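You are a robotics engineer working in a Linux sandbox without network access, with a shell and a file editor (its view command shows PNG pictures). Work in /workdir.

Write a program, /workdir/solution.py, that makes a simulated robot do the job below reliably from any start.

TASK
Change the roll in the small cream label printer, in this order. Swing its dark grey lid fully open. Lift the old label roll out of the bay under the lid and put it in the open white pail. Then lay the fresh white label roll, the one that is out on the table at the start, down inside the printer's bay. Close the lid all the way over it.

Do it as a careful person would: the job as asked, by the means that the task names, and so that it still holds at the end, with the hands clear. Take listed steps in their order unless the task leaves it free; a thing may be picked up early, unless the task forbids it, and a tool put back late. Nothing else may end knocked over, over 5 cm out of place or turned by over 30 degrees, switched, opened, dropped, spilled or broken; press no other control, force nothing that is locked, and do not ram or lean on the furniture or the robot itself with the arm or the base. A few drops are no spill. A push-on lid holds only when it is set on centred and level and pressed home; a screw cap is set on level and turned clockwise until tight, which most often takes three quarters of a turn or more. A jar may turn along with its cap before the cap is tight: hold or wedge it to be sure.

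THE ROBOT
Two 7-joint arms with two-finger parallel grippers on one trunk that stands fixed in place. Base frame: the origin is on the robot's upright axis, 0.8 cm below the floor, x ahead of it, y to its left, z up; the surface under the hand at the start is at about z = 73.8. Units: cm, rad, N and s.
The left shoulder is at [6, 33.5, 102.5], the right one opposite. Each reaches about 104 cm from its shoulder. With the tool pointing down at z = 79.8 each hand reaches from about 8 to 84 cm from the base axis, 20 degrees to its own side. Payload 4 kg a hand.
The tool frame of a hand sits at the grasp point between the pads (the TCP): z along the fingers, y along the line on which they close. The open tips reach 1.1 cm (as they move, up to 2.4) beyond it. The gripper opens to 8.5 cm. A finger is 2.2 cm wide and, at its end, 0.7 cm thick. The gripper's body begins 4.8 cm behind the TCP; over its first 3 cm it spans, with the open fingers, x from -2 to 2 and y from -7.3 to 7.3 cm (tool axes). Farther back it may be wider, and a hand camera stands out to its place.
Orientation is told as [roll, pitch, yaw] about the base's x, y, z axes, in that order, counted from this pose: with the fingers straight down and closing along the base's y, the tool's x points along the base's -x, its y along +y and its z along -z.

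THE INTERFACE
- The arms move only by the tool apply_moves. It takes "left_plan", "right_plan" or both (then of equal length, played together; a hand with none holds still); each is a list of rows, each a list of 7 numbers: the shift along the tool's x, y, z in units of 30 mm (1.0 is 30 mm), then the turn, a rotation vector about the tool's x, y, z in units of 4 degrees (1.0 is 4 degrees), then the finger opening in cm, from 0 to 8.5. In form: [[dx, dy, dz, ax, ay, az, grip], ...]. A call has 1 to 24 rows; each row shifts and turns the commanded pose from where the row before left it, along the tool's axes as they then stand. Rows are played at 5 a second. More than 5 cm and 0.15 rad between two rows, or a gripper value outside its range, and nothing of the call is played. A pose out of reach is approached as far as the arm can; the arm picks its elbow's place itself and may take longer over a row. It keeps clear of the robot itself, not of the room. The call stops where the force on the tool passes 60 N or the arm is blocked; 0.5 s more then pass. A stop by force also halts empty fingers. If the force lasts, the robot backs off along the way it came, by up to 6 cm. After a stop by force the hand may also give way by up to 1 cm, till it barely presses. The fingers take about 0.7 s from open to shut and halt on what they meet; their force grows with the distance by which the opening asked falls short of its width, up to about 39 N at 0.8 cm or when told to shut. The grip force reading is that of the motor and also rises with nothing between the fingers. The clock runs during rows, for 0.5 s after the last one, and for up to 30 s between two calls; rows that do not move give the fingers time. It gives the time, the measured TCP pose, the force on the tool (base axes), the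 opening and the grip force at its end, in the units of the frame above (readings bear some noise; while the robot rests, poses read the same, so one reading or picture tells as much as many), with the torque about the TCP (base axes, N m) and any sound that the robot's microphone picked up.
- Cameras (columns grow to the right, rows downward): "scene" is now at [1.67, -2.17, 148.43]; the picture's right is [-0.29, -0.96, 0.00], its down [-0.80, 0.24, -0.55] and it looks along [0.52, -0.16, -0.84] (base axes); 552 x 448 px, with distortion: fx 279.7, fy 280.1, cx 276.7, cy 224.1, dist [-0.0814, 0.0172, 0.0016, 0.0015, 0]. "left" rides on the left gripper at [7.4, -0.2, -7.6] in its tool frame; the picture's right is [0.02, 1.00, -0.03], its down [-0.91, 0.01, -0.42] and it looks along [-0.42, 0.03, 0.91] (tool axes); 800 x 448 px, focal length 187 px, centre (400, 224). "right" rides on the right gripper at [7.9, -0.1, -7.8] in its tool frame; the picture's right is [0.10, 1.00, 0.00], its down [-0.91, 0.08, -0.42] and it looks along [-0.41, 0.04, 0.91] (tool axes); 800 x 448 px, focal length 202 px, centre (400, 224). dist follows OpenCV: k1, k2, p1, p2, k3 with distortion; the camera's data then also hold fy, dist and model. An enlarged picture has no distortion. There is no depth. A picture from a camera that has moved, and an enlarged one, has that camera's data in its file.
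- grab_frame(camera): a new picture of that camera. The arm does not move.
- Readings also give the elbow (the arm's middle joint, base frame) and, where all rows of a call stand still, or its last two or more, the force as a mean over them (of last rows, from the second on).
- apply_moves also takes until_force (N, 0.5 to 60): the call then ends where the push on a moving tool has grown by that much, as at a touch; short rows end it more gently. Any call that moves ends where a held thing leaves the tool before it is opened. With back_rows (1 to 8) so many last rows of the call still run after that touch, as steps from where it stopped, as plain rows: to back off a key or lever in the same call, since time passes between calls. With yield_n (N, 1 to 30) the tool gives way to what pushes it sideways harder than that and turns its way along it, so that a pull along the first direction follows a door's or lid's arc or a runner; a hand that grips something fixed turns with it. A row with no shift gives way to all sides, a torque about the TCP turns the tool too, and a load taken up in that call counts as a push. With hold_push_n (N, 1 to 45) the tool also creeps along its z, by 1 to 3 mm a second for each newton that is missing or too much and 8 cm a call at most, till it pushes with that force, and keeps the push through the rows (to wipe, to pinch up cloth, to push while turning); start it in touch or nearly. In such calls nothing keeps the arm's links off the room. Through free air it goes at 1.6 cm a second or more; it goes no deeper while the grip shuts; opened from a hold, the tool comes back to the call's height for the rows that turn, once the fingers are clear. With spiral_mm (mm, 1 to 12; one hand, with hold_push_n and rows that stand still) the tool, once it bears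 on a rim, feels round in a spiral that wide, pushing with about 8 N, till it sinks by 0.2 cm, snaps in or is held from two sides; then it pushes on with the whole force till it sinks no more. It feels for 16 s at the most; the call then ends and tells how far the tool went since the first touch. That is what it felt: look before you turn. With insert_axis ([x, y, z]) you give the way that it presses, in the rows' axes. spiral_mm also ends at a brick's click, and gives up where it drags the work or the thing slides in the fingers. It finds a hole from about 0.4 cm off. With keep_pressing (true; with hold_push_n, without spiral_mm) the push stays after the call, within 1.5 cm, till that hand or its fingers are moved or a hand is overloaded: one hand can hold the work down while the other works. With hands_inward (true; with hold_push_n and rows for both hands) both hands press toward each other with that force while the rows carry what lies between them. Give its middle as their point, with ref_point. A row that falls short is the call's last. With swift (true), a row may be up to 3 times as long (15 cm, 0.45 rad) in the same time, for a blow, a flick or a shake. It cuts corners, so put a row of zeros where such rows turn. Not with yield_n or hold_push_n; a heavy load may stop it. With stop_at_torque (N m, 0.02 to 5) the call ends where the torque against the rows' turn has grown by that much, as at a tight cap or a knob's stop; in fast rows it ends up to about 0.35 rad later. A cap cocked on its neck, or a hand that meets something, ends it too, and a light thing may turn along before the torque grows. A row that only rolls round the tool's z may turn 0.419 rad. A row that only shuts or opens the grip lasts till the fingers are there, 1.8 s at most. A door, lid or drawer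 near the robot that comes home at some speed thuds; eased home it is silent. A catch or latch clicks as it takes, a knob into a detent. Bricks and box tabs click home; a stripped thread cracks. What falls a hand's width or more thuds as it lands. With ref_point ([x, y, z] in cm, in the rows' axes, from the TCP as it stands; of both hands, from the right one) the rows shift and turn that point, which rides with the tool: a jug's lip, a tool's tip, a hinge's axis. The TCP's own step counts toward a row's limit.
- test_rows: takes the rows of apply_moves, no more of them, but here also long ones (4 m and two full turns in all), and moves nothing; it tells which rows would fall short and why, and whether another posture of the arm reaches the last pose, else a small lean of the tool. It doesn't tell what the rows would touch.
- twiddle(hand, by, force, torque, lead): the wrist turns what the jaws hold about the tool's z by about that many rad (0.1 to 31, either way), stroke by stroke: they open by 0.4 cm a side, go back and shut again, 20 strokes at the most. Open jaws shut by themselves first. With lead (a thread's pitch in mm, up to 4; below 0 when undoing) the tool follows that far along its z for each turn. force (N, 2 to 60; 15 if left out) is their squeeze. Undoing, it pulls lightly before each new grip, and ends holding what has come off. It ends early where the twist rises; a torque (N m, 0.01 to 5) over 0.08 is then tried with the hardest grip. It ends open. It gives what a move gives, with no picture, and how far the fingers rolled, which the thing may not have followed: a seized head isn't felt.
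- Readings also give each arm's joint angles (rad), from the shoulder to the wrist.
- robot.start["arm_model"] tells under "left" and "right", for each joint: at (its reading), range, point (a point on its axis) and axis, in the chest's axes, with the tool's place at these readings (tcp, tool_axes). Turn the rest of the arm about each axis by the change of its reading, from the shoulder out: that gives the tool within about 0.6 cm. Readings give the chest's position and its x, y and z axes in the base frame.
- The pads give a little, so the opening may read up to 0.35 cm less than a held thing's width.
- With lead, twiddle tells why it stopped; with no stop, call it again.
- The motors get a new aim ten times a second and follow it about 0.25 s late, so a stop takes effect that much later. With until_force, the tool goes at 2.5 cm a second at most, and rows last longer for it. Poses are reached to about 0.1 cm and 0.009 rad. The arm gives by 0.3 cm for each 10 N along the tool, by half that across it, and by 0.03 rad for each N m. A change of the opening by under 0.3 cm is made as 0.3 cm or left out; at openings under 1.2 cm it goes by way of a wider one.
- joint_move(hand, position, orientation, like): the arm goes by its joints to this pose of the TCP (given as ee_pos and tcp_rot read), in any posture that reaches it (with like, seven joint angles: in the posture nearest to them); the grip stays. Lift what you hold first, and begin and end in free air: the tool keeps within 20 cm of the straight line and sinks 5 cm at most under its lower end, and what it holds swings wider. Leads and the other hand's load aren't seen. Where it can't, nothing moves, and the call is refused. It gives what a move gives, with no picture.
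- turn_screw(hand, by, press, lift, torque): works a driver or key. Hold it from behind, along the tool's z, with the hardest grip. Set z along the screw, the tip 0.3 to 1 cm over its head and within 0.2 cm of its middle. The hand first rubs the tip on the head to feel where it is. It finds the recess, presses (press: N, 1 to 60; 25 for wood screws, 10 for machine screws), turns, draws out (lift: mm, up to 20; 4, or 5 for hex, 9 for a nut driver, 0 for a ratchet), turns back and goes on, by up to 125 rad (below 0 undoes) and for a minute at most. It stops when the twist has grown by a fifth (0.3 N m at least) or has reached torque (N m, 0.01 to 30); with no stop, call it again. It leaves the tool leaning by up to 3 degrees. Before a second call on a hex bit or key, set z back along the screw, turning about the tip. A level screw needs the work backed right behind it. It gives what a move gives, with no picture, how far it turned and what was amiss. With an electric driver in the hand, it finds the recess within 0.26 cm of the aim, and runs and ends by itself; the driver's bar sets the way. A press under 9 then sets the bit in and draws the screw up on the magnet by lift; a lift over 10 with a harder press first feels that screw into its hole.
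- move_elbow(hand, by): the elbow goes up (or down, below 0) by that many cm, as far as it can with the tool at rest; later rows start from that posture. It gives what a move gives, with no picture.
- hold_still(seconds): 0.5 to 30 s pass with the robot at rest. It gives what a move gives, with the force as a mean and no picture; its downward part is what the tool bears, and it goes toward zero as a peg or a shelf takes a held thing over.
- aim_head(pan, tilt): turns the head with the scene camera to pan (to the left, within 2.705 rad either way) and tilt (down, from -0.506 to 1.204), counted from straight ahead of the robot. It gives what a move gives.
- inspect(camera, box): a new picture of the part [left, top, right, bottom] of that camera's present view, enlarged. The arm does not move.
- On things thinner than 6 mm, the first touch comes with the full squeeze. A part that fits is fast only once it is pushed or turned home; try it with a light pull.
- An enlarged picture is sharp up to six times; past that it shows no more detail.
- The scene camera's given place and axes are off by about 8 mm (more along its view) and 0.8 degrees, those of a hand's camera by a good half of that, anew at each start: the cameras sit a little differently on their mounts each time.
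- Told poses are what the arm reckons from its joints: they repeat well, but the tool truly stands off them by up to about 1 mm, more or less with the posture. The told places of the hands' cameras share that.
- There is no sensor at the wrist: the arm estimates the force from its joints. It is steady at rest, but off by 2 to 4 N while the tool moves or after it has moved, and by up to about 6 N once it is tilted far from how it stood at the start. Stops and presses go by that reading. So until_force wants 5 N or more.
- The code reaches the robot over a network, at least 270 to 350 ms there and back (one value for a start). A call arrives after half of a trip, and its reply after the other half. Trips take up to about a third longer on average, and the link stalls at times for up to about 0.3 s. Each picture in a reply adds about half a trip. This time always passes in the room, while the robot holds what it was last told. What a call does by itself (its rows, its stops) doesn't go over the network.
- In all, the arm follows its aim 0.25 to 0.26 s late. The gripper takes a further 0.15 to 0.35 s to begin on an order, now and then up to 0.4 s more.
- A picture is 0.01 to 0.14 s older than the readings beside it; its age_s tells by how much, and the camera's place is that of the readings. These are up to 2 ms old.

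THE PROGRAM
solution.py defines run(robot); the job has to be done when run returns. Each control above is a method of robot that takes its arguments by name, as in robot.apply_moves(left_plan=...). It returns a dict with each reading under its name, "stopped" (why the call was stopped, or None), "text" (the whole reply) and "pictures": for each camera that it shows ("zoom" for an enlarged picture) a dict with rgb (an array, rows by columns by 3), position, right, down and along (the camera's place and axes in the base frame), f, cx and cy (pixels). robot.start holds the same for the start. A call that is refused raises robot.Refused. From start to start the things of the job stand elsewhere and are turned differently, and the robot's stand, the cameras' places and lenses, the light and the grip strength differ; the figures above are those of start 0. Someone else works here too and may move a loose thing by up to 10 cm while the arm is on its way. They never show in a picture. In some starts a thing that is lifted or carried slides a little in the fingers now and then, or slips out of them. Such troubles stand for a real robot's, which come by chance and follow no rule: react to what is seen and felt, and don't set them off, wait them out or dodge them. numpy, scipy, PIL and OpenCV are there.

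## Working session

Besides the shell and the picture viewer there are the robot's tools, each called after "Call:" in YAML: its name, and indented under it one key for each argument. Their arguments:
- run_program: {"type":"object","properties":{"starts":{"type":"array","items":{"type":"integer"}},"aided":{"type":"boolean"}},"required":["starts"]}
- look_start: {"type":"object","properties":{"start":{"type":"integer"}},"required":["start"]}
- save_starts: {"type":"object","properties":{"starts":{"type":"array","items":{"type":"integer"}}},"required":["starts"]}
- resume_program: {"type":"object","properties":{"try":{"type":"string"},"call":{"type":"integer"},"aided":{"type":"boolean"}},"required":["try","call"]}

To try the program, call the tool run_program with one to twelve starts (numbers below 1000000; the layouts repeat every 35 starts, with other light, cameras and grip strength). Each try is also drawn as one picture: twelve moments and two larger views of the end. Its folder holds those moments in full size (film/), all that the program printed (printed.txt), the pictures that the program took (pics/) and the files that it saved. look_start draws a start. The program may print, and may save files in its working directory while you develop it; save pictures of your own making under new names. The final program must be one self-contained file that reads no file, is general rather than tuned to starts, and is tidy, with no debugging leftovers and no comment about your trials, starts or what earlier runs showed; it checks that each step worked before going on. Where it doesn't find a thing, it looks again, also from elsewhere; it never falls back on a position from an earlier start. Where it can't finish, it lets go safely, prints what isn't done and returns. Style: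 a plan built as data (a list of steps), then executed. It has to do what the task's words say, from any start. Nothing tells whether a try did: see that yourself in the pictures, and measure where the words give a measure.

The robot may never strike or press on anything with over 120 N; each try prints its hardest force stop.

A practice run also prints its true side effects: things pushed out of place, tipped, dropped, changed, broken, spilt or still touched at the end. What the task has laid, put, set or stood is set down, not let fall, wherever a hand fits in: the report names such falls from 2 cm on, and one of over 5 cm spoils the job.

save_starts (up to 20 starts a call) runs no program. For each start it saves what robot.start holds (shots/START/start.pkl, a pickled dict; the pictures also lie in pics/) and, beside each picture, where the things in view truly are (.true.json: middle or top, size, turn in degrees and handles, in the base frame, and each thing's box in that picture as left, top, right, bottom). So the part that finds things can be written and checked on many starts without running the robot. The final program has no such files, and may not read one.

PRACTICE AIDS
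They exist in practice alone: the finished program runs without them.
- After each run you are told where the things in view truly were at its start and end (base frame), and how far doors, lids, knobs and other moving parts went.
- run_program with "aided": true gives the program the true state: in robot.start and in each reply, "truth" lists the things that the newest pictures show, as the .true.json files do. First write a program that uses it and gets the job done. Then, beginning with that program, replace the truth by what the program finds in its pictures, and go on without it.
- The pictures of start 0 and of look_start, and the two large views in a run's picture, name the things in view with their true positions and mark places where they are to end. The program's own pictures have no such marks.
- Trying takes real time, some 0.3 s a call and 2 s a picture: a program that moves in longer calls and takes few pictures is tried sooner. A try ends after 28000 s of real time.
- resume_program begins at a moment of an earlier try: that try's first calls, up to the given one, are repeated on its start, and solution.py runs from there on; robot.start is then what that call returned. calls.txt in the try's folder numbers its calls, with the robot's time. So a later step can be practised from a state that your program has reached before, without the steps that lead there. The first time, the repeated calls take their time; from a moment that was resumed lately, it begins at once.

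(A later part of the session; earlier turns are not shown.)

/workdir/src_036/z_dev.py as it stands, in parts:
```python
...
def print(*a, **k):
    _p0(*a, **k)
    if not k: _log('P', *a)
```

Call:
run_program:
  starts: [140001,140005,140007,140009,140011,140015,140017,140019,140024,140025,140030,140032]

```text
start 140001: the program ran to its end; ended at 392 s after 192 calls; force stops 0; side effects: none; picture: runs/039_start140001/film.png
truly, at the start (base frame, cm): printer lid middle [80.8, -6.4, 92.7], turned to 7.9 degrees (shut 0.0, open 105.0); label roll middle [79.9, -6.3, 86.3], turned -7.0 degrees; small pail middle [35.4, -34.6, 88.3], turned -108.0 degrees; label roll middle [60.9, 18.3, 84.4], turned 145.0 degrees; printer switch middle [71.5, -2.3, 90.0], turned to -12.0 degrees (shut -12.0, open 12.0)
truly, at the end (base frame, cm): printer lid middle [80.7, -6.3, 91.8], turned to -0.0 degrees (shut 0.0, open 105.0); label roll middle [35.7, -34.6, 85.3], turned 179.0 degrees; small pail middle [35.4, -34.6, 88.3], turned -108.0 degrees; label roll middle [80.1, -6.2, 86.4], turned 174.0 degrees; printer roll bay top [80.7, -6.3, 82.6], turned -95.0 degrees; sealer arm middle [89.4, -53.0, 101.5], turned to -22.0 degrees (shut -22.0, open 0.0)
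truly, parts that move: printer lid turns from 0 (shut) to 105 (open) degrees: 7.9 at the start, -0 to 105 on the way, -0 at the end; printer switch turns from -12 (shut) to 12 (open) degrees: -12 at the start, -12 to -12 on the way, -12 at the end; sealer arm turns from -22 (shut) to 0 (open) degrees: -22 at the start, -22 to -22 on the way, -22 at the end; print key slides from 0 (shut) to 3 (open) mm: -0 at the start, -0 to -0 on the way, -0 at the end
The roll is changed.

start 140005: the program ran to its end; ended at 372 s after 192 calls; force stops 0; side effects: none; picture: runs/039_start140005/film.png
truly, at the start (base frame, cm): printer lid middle [72.4, 17.0, 80.3], turned to 11.5 degrees (shut 0.0, open 105.0); label roll middle [71.4, 16.9, 74.5], turned 6.0 degrees; small pail middle [40.5, -0.2, 76.2], turned -17.0 degrees; label roll middle [46.9, 40.2, 72.8], turned 123.0 degrees; printer switch middle [63.5, 18.6, 77.7], turned to -12.0 degrees (shut -12.0, open 12.0); print key middle [64.0, 13.5, 77.7], slid to -0.0 (shut 0.0, open 0.3)
truly, at the end (base frame, cm): printer lid middle [72.1, 17.1, 79.3], turned to -0.0 degrees (shut 0.0, open 105.0); label roll middle [40.8, 0.0, 73.6], turned -158.0 degrees; small pail middle [40.5, -0.2, 76.2], turned -17.0 degrees; printer roll bay top [72.1, 17.1, 71.2], turned -83.0 degrees
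truly, parts that move: printer lid turns from 0 (shut) to 105 (open) degrees: 11.5 at the start, -0 to 105 on the way, -0 at the end; printer switch turns from -12 (shut) to 12 (open) degrees: -12 at the start, -12 to -12 on the way, -12 at the end; print key slides from 0 (shut) to 3 (open) mm: -0 at the start, -0 to -0 on the way, -0 at the end; sealer arm turns from -22 (shut) to 0 (open) degrees: -22 at the start, -22 to -22 on the way, -22 at the end
The roll is changed.

start 140007: the program ran to its end; ended at 389 s after 200 calls; force stops 1, the hardest at 70 N; side effects: none; picture: runs/039_start140007/film.png
truly, at the start (base frame, cm): printer lid middle [74.8, 16.8, 80.6], turned to -0.0 degrees (shut 0.0, open 105.0); small pail middle [44.2, -18.0, 77.5], turned 39.0 degrees; label roll middle [60.4, 37.1, 74.0], turned 147.0 degrees; printer switch middle [66.3, 18.5, 79.0], turned to -12.0 degrees (shut -12.0, open 12.0); print key middle [66.8, 13.3, 79.0], slid to -0.0 (shut 0.0, open 0.3); label printer middle [69.9, 16.3, 74.9], turned -84.0 degrees
truly, at the end (base frame, cm): printer lid middle [74.8, 17.1, 80.6], turned to -0.0 degrees (shut 0.0, open 105.0); label roll middle [44.4, -18.0, 74.9], turned -169.0 degrees; small pail middle [44.2, -18.0, 77.5], turned 39.0 degrees; printer roll bay top [74.8, 17.1, 72.4], turned -82.0 degrees
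truly, parts that move: printer lid turns from 0 (shut) to 105 (open) degrees: -0 at the start, -0 to 105 on the way, -0 at the end; printer switch turns from -12 (shut) to 12 (open) degrees: -12 at the start, -12 to -12 on the way, -12 at the end; print key slides from 0 (shut) to 3 (open) mm: -0 at the start, -0 to -0 on the way, -0 at the end; sealer arm turns from -22 (shut) to 0 (open) degrees: -22 at the start, -22 to -22 on the way, -22 at the end
The roll is changed.

start 140009: the program ran to its end; ended at 377 s after 186 calls; force stops 0; side effects: none; picture: runs/039_start140009/film.png
truly, at the start (base frame, cm): printer lid middle [76.8, 5.5, 93.1], turned to 13.3 degrees (shut 0.0, open 105.0); label roll middle [75.6, 5.6, 86.2], turned -4.0 degrees; small pail middle [28.2, -43.2, 88.1], turned -175.0 degrees; label roll middle [35.6, 29.3, 84.2], turned -154.0 degrees; printer switch middle [67.0, 9.2, 89.8], turned to -12.0 degrees (shut -12.0, open 12.0); print key middle [66.5, 3.3, 89.8], slid to -0.0 (shut 0.0, open 0.3); label printer middle [70.5, 6.0, 85.2], turned -94.0 degrees
truly, at the end (base frame, cm): printer lid middle [76.4, 5.6, 91.7], turned to -0.0 degrees (shut 0.0, open 105.0); label roll middle [28.1, -43.3, 85.1], turned 169.0 degrees; small pail middle [28.2, -43.2, 88.1], turned -175.0 degrees; printer roll bay top [76.4, 5.6, 82.4], turned -96.0 degrees; sealer arm middle [87.0, -41.0, 101.4], turned to -22.0 degrees (shut -22.0, open 0.0)
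truly, parts that move: printer lid turns from 0 (shut) to 105 (open) degrees: 13.3 at the start, -0 to 105 on the way, -0 at the end; printer switch turns from -12 (shut) to 12 (open) degrees: -12 at the start, -12 to -12 on the way, -12 at the end; print key slides from 0 (shut) to 3 (open) mm: -0 at the start, -0 to -0 on the way, -0 at the end; sealer arm turns from -22 (shut) to 0 (open) degrees: -22 at the start, -22 to -22 on the way, -22 at the end
The roll is changed.

start 140011: the program ran to its end; ended at 404 s after 198 calls; force stops 0; side effects: none; picture: runs/039_start140011/film.png
truly, at the start (base frame, cm): printer lid middle [77.9, 11.9, 92.1], turned to -0.0 degrees (shut 0.0, open 105.0); small pail middle [33.5, -34.8, 88.5], turned -65.0 degrees; label roll middle [43.5, 37.9, 84.6], turned -176.0 degrees; printer switch middle [68.5, 14.9, 90.2], turned to -12.0 degrees (shut -12.0, open 12.0); print key middle [68.4, 8.9, 90.2], slid to -0.0 (shut 0.0, open 0.3)
truly, at the end (base frame, cm): printer lid middle [78.4, 12.3, 92.1], turned to -0.0 degrees (shut 0.0, open 105.0); label roll middle [33.4, -34.7, 85.5], turned 178.0 degrees; small pail middle [33.5, -34.8, 88.5], turned -65.0 degrees
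truly, parts that move: printer lid turns from 0 (shut) to 105 (open) degrees: -0 at the start, -0 to 105 on the way, -0 at the end; printer switch turns from -12 (shut) to 12 (open) degrees: -12 at the start, -12 to -12 on the way, -12 at the end; print key slides from 0 (shut) to 3 (open) mm: -0 at the start, -0 to -0 on the way, -0 at the end; sealer arm turns from -22 (shut) to 0 (open) degrees: -22 at the start, -22 to -22 on the way, -22 at the end
The roll is changed.

start 140015: the program ran to its end; ended at 404 s after 206 calls; force stops 0; side effects: none; picture: runs/039_start140015/film.png
truly, at the start (base frame, cm): printer lid middle [78.6, 4.2, 79.4], turned to -0.0 degrees (shut 0.0, open 105.0); small pail middle [40.3, -25.3, 76.3], turned 103.0 degrees; label roll middle [46.4, 21.0, 72.9], turned 46.0 degrees; print key middle [70.3, 1.8, 77.8], slid to -0.0 (shut 0.0, open 0.3); printer switch middle [70.5, 7.0, 77.8], turned to -12.0 degrees (shut -12.0, open 12.0)
truly, at the end (base frame, cm): printer lid middle [78.9, 4.2, 79.4], turned to -0.0 degrees (shut 0.0, open 105.0); label roll middle [40.4, -25.3, 73.7], turned -173.0 degrees; small pail middle [40.4, -25.3, 76.3], turned 103.0 degrees; printer roll bay top [78.9, 4.2, 71.3], turned -92.0 degrees
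truly, parts that move: printer lid turns from 0 (shut) to 105 (open) degrees: -0 at the start, -0 to 105 on the way, -0 at the end; print key slides from 0 (shut) to 3 (open) mm: -0 at the start, -0 to -0 on the way, -0 at the end; printer switch turns from -12 (shut) to 12 (open) degrees: -12 at the start, -12 to -12 on the way, -12 at the end; sealer arm turns from -22 (shut) to 0 (open) degrees: -22 at the start, -22 to -22 on the way, -22 at the end
The roll is changed.

start 140017: the program ran to its end; ended at 374 s after 192 calls; force stops 0; side effects: none; picture: runs/039_start140017/film.png
truly, at the start (base frame, cm): printer lid middle [71.4, 1.0, 83.6], turned to 16.2 degrees (shut 0.0, open 105.0); label roll middle [70.2, 1.1, 77.1], turned -1.0 degrees; small pail middle [31.2, -20.2, 78.9], turned -106.0 degrees; label roll middle [62.2, 13.1, 75.4], turned -166.0 degrees; printer switch middle [62.4, 3.9, 80.4], turned to -12.0 degrees (shut -12.0, open 12.0)
truly, at the end (base frame, cm): printer lid middle [70.9, 1.1, 82.1], turned to -0.0 degrees (shut 0.0, open 105.0); label roll middle [32.1, -20.0, 76.2], turned -167.0 degrees; small pail middle [31.2, -20.2, 78.9], turned -106.0 degrees; printer roll bay top [70.9, 1.1, 73.8], turned -92.0 degrees; sealer arm middle [82.6, -39.8, 90.7], turned to -22.0 degrees (shut -22.0, open 0.0)
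truly, parts that move: printer lid turns from 0 (shut) to 105 (open) degrees: 16.2 at the start, -0 to 105 on the way, -0 at the end; printer switch turns from -12 (shut) to 12 (open) degrees: -12 at the start, -12 to -12 on the way, -12 at the end; sealer arm turns from -22 (shut) to 0 (open) degrees: -22 at the start, -22 to -22 on the way, -22 at the end; print key slides from 0 (shut) to 3 (open) mm: -0 at the start, -0 to -0 on the way, -0 at the end
The roll is changed.

start 140019: the program ran to its end; ended at 396 s after 194 calls; force stops 0; side effects: none; picture: runs/039_start140019/film.png
truly, at the start (base frame, cm): printer lid middle [80.0, 0.2, 81.7], turned to 7.2 degrees (shut 0.0, open 105.0); label roll middle [79.2, 0.2, 76.2], turned -5.0 degrees; small pail middle [44.6, -31.4, 77.9], turned 165.0 degrees; label roll middle [53.0, 12.6, 74.5], turned -140.0 degrees
truly, at the end (base frame, cm): printer lid middle [79.7, 0.2, 81.1], turned to -0.0 degrees (shut 0.0, open 105.0); label roll middle [44.2, -31.4, 75.3], turned -179.0 degrees; small pail middle [44.6, -31.4, 77.9], turned 165.0 degrees; label roll middle [79.2, 0.1, 76.3], turned 174.0 degrees; printer roll bay top [79.7, 0.2, 72.9], turned -96.0 degrees
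truly, parts that move: printer lid turns from 0 (shut) to 105 (open) degrees: 7.2 at the start, -0 to 105 on the way, -0 at the end; printer switch turns from -12 (shut) to 12 (open) degrees: -12 at the start, -12 to -12 on the way, -12 at the end; print key slides from 0 (shut) to 3 (open) mm: -0 at the start, -0 to -0 on the way, -0 at the end; sealer arm turns from -22 (shut) to 0 (open) degrees: -22 at the start, -22 to -22 on the way, -22 at the end
The roll is changed.

start 140024: the program ran to its end; ended at 358 s after 183 calls; force stops 0; side effects: none; picture: runs/039_start140024/film.png
truly, at the start (base frame, cm): printer lid middle [73.3, 1.1, 81.9], turned to 6.7 degrees (shut 0.0, open 105.0); label roll middle [72.5, 1.1, 76.3], turned -4.0 degrees; small pail middle [36.3, -15.8, 78.1], turned -135.0 degrees; label roll middle [40.4, 18.8, 74.5], turned -132.0 degrees; printer switch middle [64.8, 4.3, 79.6], turned to -12.0 degrees (shut -12.0, open 12.0); print key middle [64.4, -1.0, 79.6], slid to -0.0 (shut 0.0, open 0.3); label printer middle [68.0, 1.4, 75.4], turned -94.0 degrees
truly, at the end (base frame, cm): printer lid middle [73.1, 1.3, 81.3], turned to -0.0 degrees (shut 0.0, open 105.0); label roll middle [36.9, -15.5, 75.4], turned -164.0 degrees; small pail middle [36.3, -15.8, 78.1], turned -135.0 degrees; printer roll bay top [73.1, 1.3, 72.9], turned -94.0 degrees; sealer arm middle [83.2, -40.4, 90.0], turned to -22.0 degrees (shut -22.0, open 0.0)
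truly, parts that move: printer lid turns from 0 (shut) to 105 (open) degrees: 6.7 at the start, -0 to 105 on the way, -0 at the end; printer switch turns from -12 (shut) to 12 (open) degrees: -12 at the start, -12 to -12 on the way, -12 at the end; print key slides from 0 (shut) to 3 (open) mm: -0 at the start, -0 to -0 on the way, -0 at the end; sealer arm turns from -22 (shut) to 0 (open) degrees: -22 at the start, -22 to -22 on the way, -22 at the end
The roll is changed.

start 140025: the program ran to its end; ended at 388 s after 192 calls; force stops 0; side effects: none; picture: runs/039_start140025/film.png
truly, at the start (base frame, cm): printer lid middle [74.0, -0.6, 95.4], turned to 20.7 degrees (shut 0.0, open 105.0); label roll middle [72.3, -0.5, 87.7], turned -5.0 degrees; small pail middle [28.2, -47.8, 89.7], turned 135.0 degrees; label roll middle [50.5, 32.2, 85.7], turned 62.0 degrees; printer switch middle [63.7, 3.3, 91.4], turned to -12.0 degrees (shut -12.0, open 12.0); print key middle [63.1, -2.7, 91.4], slid to -0.0 (shut 0.0, open 0.3); label printer middle [67.3, 0.0, 86.7], turned -95.0 degrees
truly, at the end (base frame, cm): printer lid middle [73.3, -0.8, 93.3], turned to -0.0 degrees (shut 0.0, open 105.0); label roll middle [28.6, -47.8, 86.7], turned 164.0 degrees; small pail middle [28.2, -47.8, 89.7], turned 135.0 degrees; label roll middle [73.6, -0.7, 87.8], turned -6.0 degrees; printer roll bay top [73.3, -0.8, 83.9], turned -95.0 degrees; sealer arm middle [83.5, -47.4, 103.1], turned to -22.0 degrees (shut -22.0, open 0.0); bag sealer middle [66.7, -45.2, 88.1], turned -95.0 degrees
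truly, parts that move: printer lid turns from 0 (shut) to 105 (open) degrees: 20.7 at the start, -0 to 105 on the way, -0 at the end; printer switch turns from -12 (shut) to 12 (open) degrees: -12 at the start, -12 to -12 on the way, -12 at the end; print key slides from 0 (shut) to 3 (open) mm: -0 at the start, -0 to -0 on the way, -0 at the end; sealer arm turns from -22 (shut) to 0 (open) degrees: -22 at the start, -22 to -22 on the way, -22 at the end
The roll is changed.

start 140030: the program ran to its end; ended at 366 s after 189 calls; force stops 0; side effects: none; picture: runs/039_start140030/film.png
truly, at the start (base frame, cm): printer lid middle [72.9, 5.6, 84.9], turned to 19.3 degrees (shut 0.0, open 105.0); label roll middle [71.4, 5.6, 78.1], turned -4.0 degrees; small pail middle [32.7, -35.7, 79.9], turned -134.0 degrees; label roll middle [49.5, 35.1, 76.3], turned 129.0 degrees; print key middle [63.2, 3.4, 81.4], slid to -0.0 (shut 0.0, open 0.3); printer switch middle [63.6, 8.9, 81.4], turned to -12.0 degrees (shut -12.0, open 12.0)
truly, at the end (base frame, cm): printer lid middle [72.6, 5.7, 83.1], turned to -0.0 degrees (shut 0.0, open 105.0); label roll middle [33.5, -35.9, 77.1], turned 178.0 degrees; small pail middle [32.7, -35.7, 79.9], turned -134.0 degrees; printer roll bay top [72.6, 5.7, 74.6], turned -94.0 degrees; sealer arm middle [82.5, -36.8, 92.0], turned to -22.0 degrees (shut -22.0, open 0.0)
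truly, parts that move: printer lid turns from 0 (shut) to 105 (open) degrees: 19.3 at the start, -0 to 105 on the way, -0 at the end; print key slides from 0 (shut) to 3 (open) mm: -0 at the start, -0 to -0 on the way, -0 at the end; printer switch turns from -12 (shut) to 12 (open) degrees: -12 at the start, -12 to -12 on the way, -12 at the end; sealer arm turns from -22 (shut) to 0 (open) degrees: -22 at the start, -22 to -22 on the way, -22 at the end
The roll is changed.

start 140032: the program ran to its end; ended at 408 s after 197 calls; force stops 0; side effects: none; picture: runs/039_start140032/film.png
truly, at the start (base frame, cm): printer lid middle [76.6, 13.5, 90.6], turned to -0.0 degrees (shut 0.0, open 105.0); small pail middle [42.8, -21.8, 87.1], turned -118.0 degrees; label roll middle [33.0, 18.0, 83.2], turned 54.0 degrees; printer switch middle [67.0, 15.4, 88.8], turned to -12.0 degrees (shut -12.0, open 12.0); print key middle [67.6, 9.6, 88.8], slid to -0.0 (shut 0.0, open 0.3); label printer middle [71.1, 12.9, 84.2], turned -84.0 degrees
truly, at the end (base frame, cm): printer lid middle [76.9, 13.6, 90.6], turned to -0.0 degrees (shut 0.0, open 105.0); label roll middle [42.8, -21.8, 84.2], turned -171.0 degrees; small pail middle [42.9, -21.8, 87.1], turned -117.0 degrees; printer roll bay top [76.9, 13.6, 81.4], turned -84.0 degrees
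truly, parts that move: printer lid turns from 0 (shut) to 105 (open) degrees: -0 at the start, -0 to 105 on the way, -0 at the end; printer switch turns from -12 (shut) to 12 (open) degrees: -12 at the start, -12 to -12 on the way, -12 at the end; print key slides from 0 (shut) to 3 (open) mm: -0 at the start, -0 to -0 on the way, -0 at the end; sealer arm turns from -22 (shut) to 0 (open) degrees: -22 at the start, -22 to -22 on the way, -22 at the end
The roll is changed.
```

```bash
cd /workdir && python3 - <<'EOF'
import glob,cv2,numpy as np
T=[]
for d in sorted(glob.glob('runs/039_start*')):
    z=sorted(glob.glob(d+'/pics/*.png'))
    # the bay look comes before the last six hand pictures (three hovers, three lid checks)
    plain=[i for i,p in enumerate(z) if 'zoom' not in p]; i=plain[-7]
    p=z[i+1] if 'zoom' in z[i+1] else z[i]
    im=cv2.resize(cv2.imread(p),(320,180),interpolation=cv2.INTER_AREA); cv2.putText(im,d.split('start')[1],(4,174),0,.55,(0,120,0),2); T.append(im)
cv2.imwrite('tmp/m.png',np.vstack([np.hstack(T[i:i+4]) for i in (0,4,8)]))
EOF
tail -17 runs/039_start140007/calls.txt | cut -c1-160; md5sum solution.py runs/039_start140007/solution.py
```

```text
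184 358.1 s grab_frame
185 359.2 s inspect
186 361.8 s apply_moves
187 364.1 s apply_moves
188 364.4 s grab_frame
189 365.6 s apply_moves
190 367.8 s apply_moves
191 370.4 s apply_moves
192 373.1 s apply_moves
193 376.4 s apply_moves
194 378.0 s apply_moves
195 380.0 s apply_moves
196 382.3 s apply_moves
197 382.6 s grab_frame
198 383.6 s inspect
199 387.8 s apply_moves
200 389.3 s joint_move
f4ca0cfe2fe39506d9cb136c1cf9b210  solution.py
f4ca0cfe2fe39506d9cb136c1cf9b210  runs/039_start140007/solution.py
```

View /workdir/tmp/m.png

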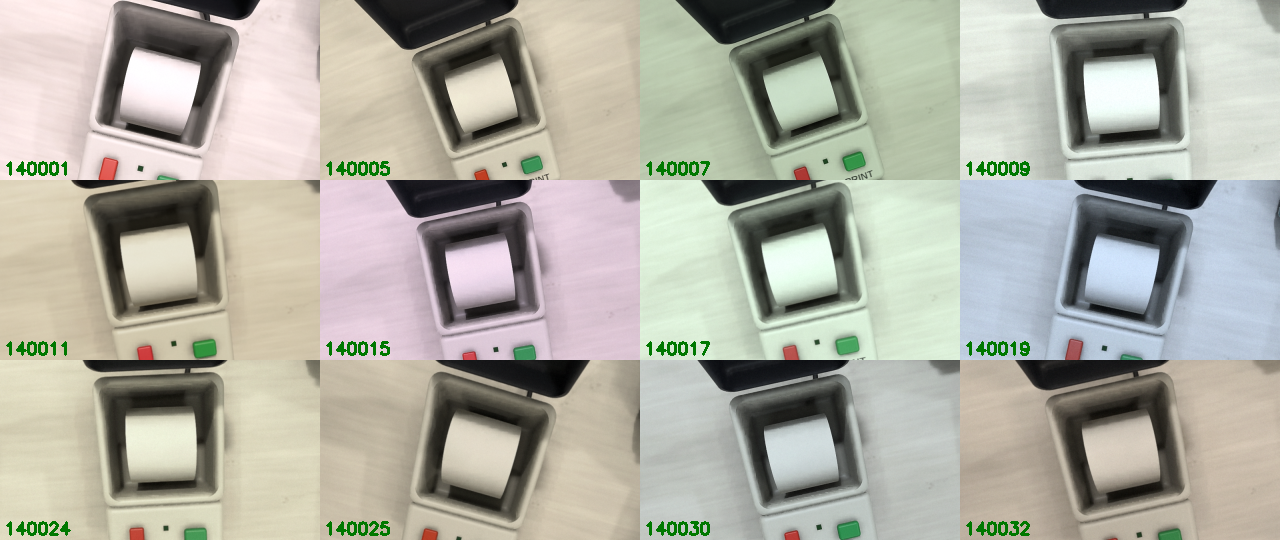

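```bash
cd /workdir && cp solution.py tmp/final_039.py && cat > solution.py <<'EOF'
def run(robot):
    print([l[:130] for l in robot.start["text"].split("\n") if "stop" in l or "heard" in l], robot.start["left_ee_pos"])
EOF
```

```text
(no output)
```

Call:
resume_program:
  try: "039_start140007"
  call: 193

```text
start 140007: the program ran to its end; ended at 377 s after 0 calls; force stops 1, the hardest at 70 N; side effects: printer lid is still touched; picture: runs/040_start140007/film.png
truly, at the start (base frame, cm): printer lid middle [74.8, 16.8, 80.6], turned to -0.0 degrees (shut 0.0, open 105.0); small pail middle [44.2, -18.0, 77.5], turned 39.0 degrees; label roll middle [60.4, 37.1, 74.0], turned 147.0 degrees; printer switch middle [66.3, 18.5, 79.0], turned to -12.0 degrees (shut -12.0, open 12.0); print key middle [66.8, 13.3, 79.0], slid to -0.0 (shut 0.0, open 0.3); label printer middle [69.9, 16.3, 74.9], turned -84.0 degrees
truly, at the end (base frame, cm): printer lid middle [74.8, 17.1, 80.6], turned to -0.0 degrees (shut 0.0, open 105.0); label roll middle [44.4, -18.0, 74.9], turned -169.0 degrees; small pail middle [44.2, -18.0, 77.5], turned 39.0 degrees; label roll middle [74.3, 17.1, 75.8], turned -172.0 degrees; printer roll bay top [74.8, 17.1, 72.4], turned -82.0 degrees; printer switch middle [66.3, 18.5, 79.0], turned to -12.0 degrees (shut -12.0, open 12.0); print key middle [66.9, 13.3, 79.0], slid to -0.0 (shut 0.0, open 0.3); label printer middle [69.9, 16.4, 74.9], turned -82.0 degrees; label printer cord middle [93.1, 22.7, 71.8]; bag sealer plug middle [107.1, 15.5, 78.1], turned -84.0 degrees; label printer plug middle [106.0, 25.7, 78.1], turned -84.0 degrees; bag sealer cord middle [102.0, 0.5, 71.8];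 bag sealer middle [76.7, -22.5, 76.1], turned -84.0 degrees; sealer arm middle [91.5, -21.7, 89.1], turned to -22.0 degrees (shut -22.0, open 0.0)
truly, parts that move: printer lid turns from 0 (shut) to 105 (open) degrees: -0 at the start, -0 to 105 on the way, -0 at the end; printer switch turns from -12 (shut) to 12 (open) degrees: -12 at the start, -12 to -12 on the way, -12 at the end; print key slides from 0 (shut) to 3 (open) mm: -0 at the start, -0 to -0 on the way, -0 at the end; sealer arm turns from -22 (shut) to 0 (open) degrees: -22 at the start, -22 to -22 on the way, -22 at the end
['heard: click', 'stops so far: 1, the hardest at 70 N', 'stopped in row 13 (left hand): the force on the tool passed its limit at 70 N (the readings are from after the stop); the commande'] [71.24, 16.74, 83.86]
```

```bash
cd /workdir && cp tmp/final_039.py solution.py && md5sum solution.py runs/039_start140007/solution.py && python3 -c "import solution; print(len(solution.PLAN), 'steps')"
```

```text
f4ca0cfe2fe39506d9cb136c1cf9b210  solution.py
f4ca0cfe2fe39506d9cb136c1cf9b210  runs/039_start140007/solution.py
9 steps
```

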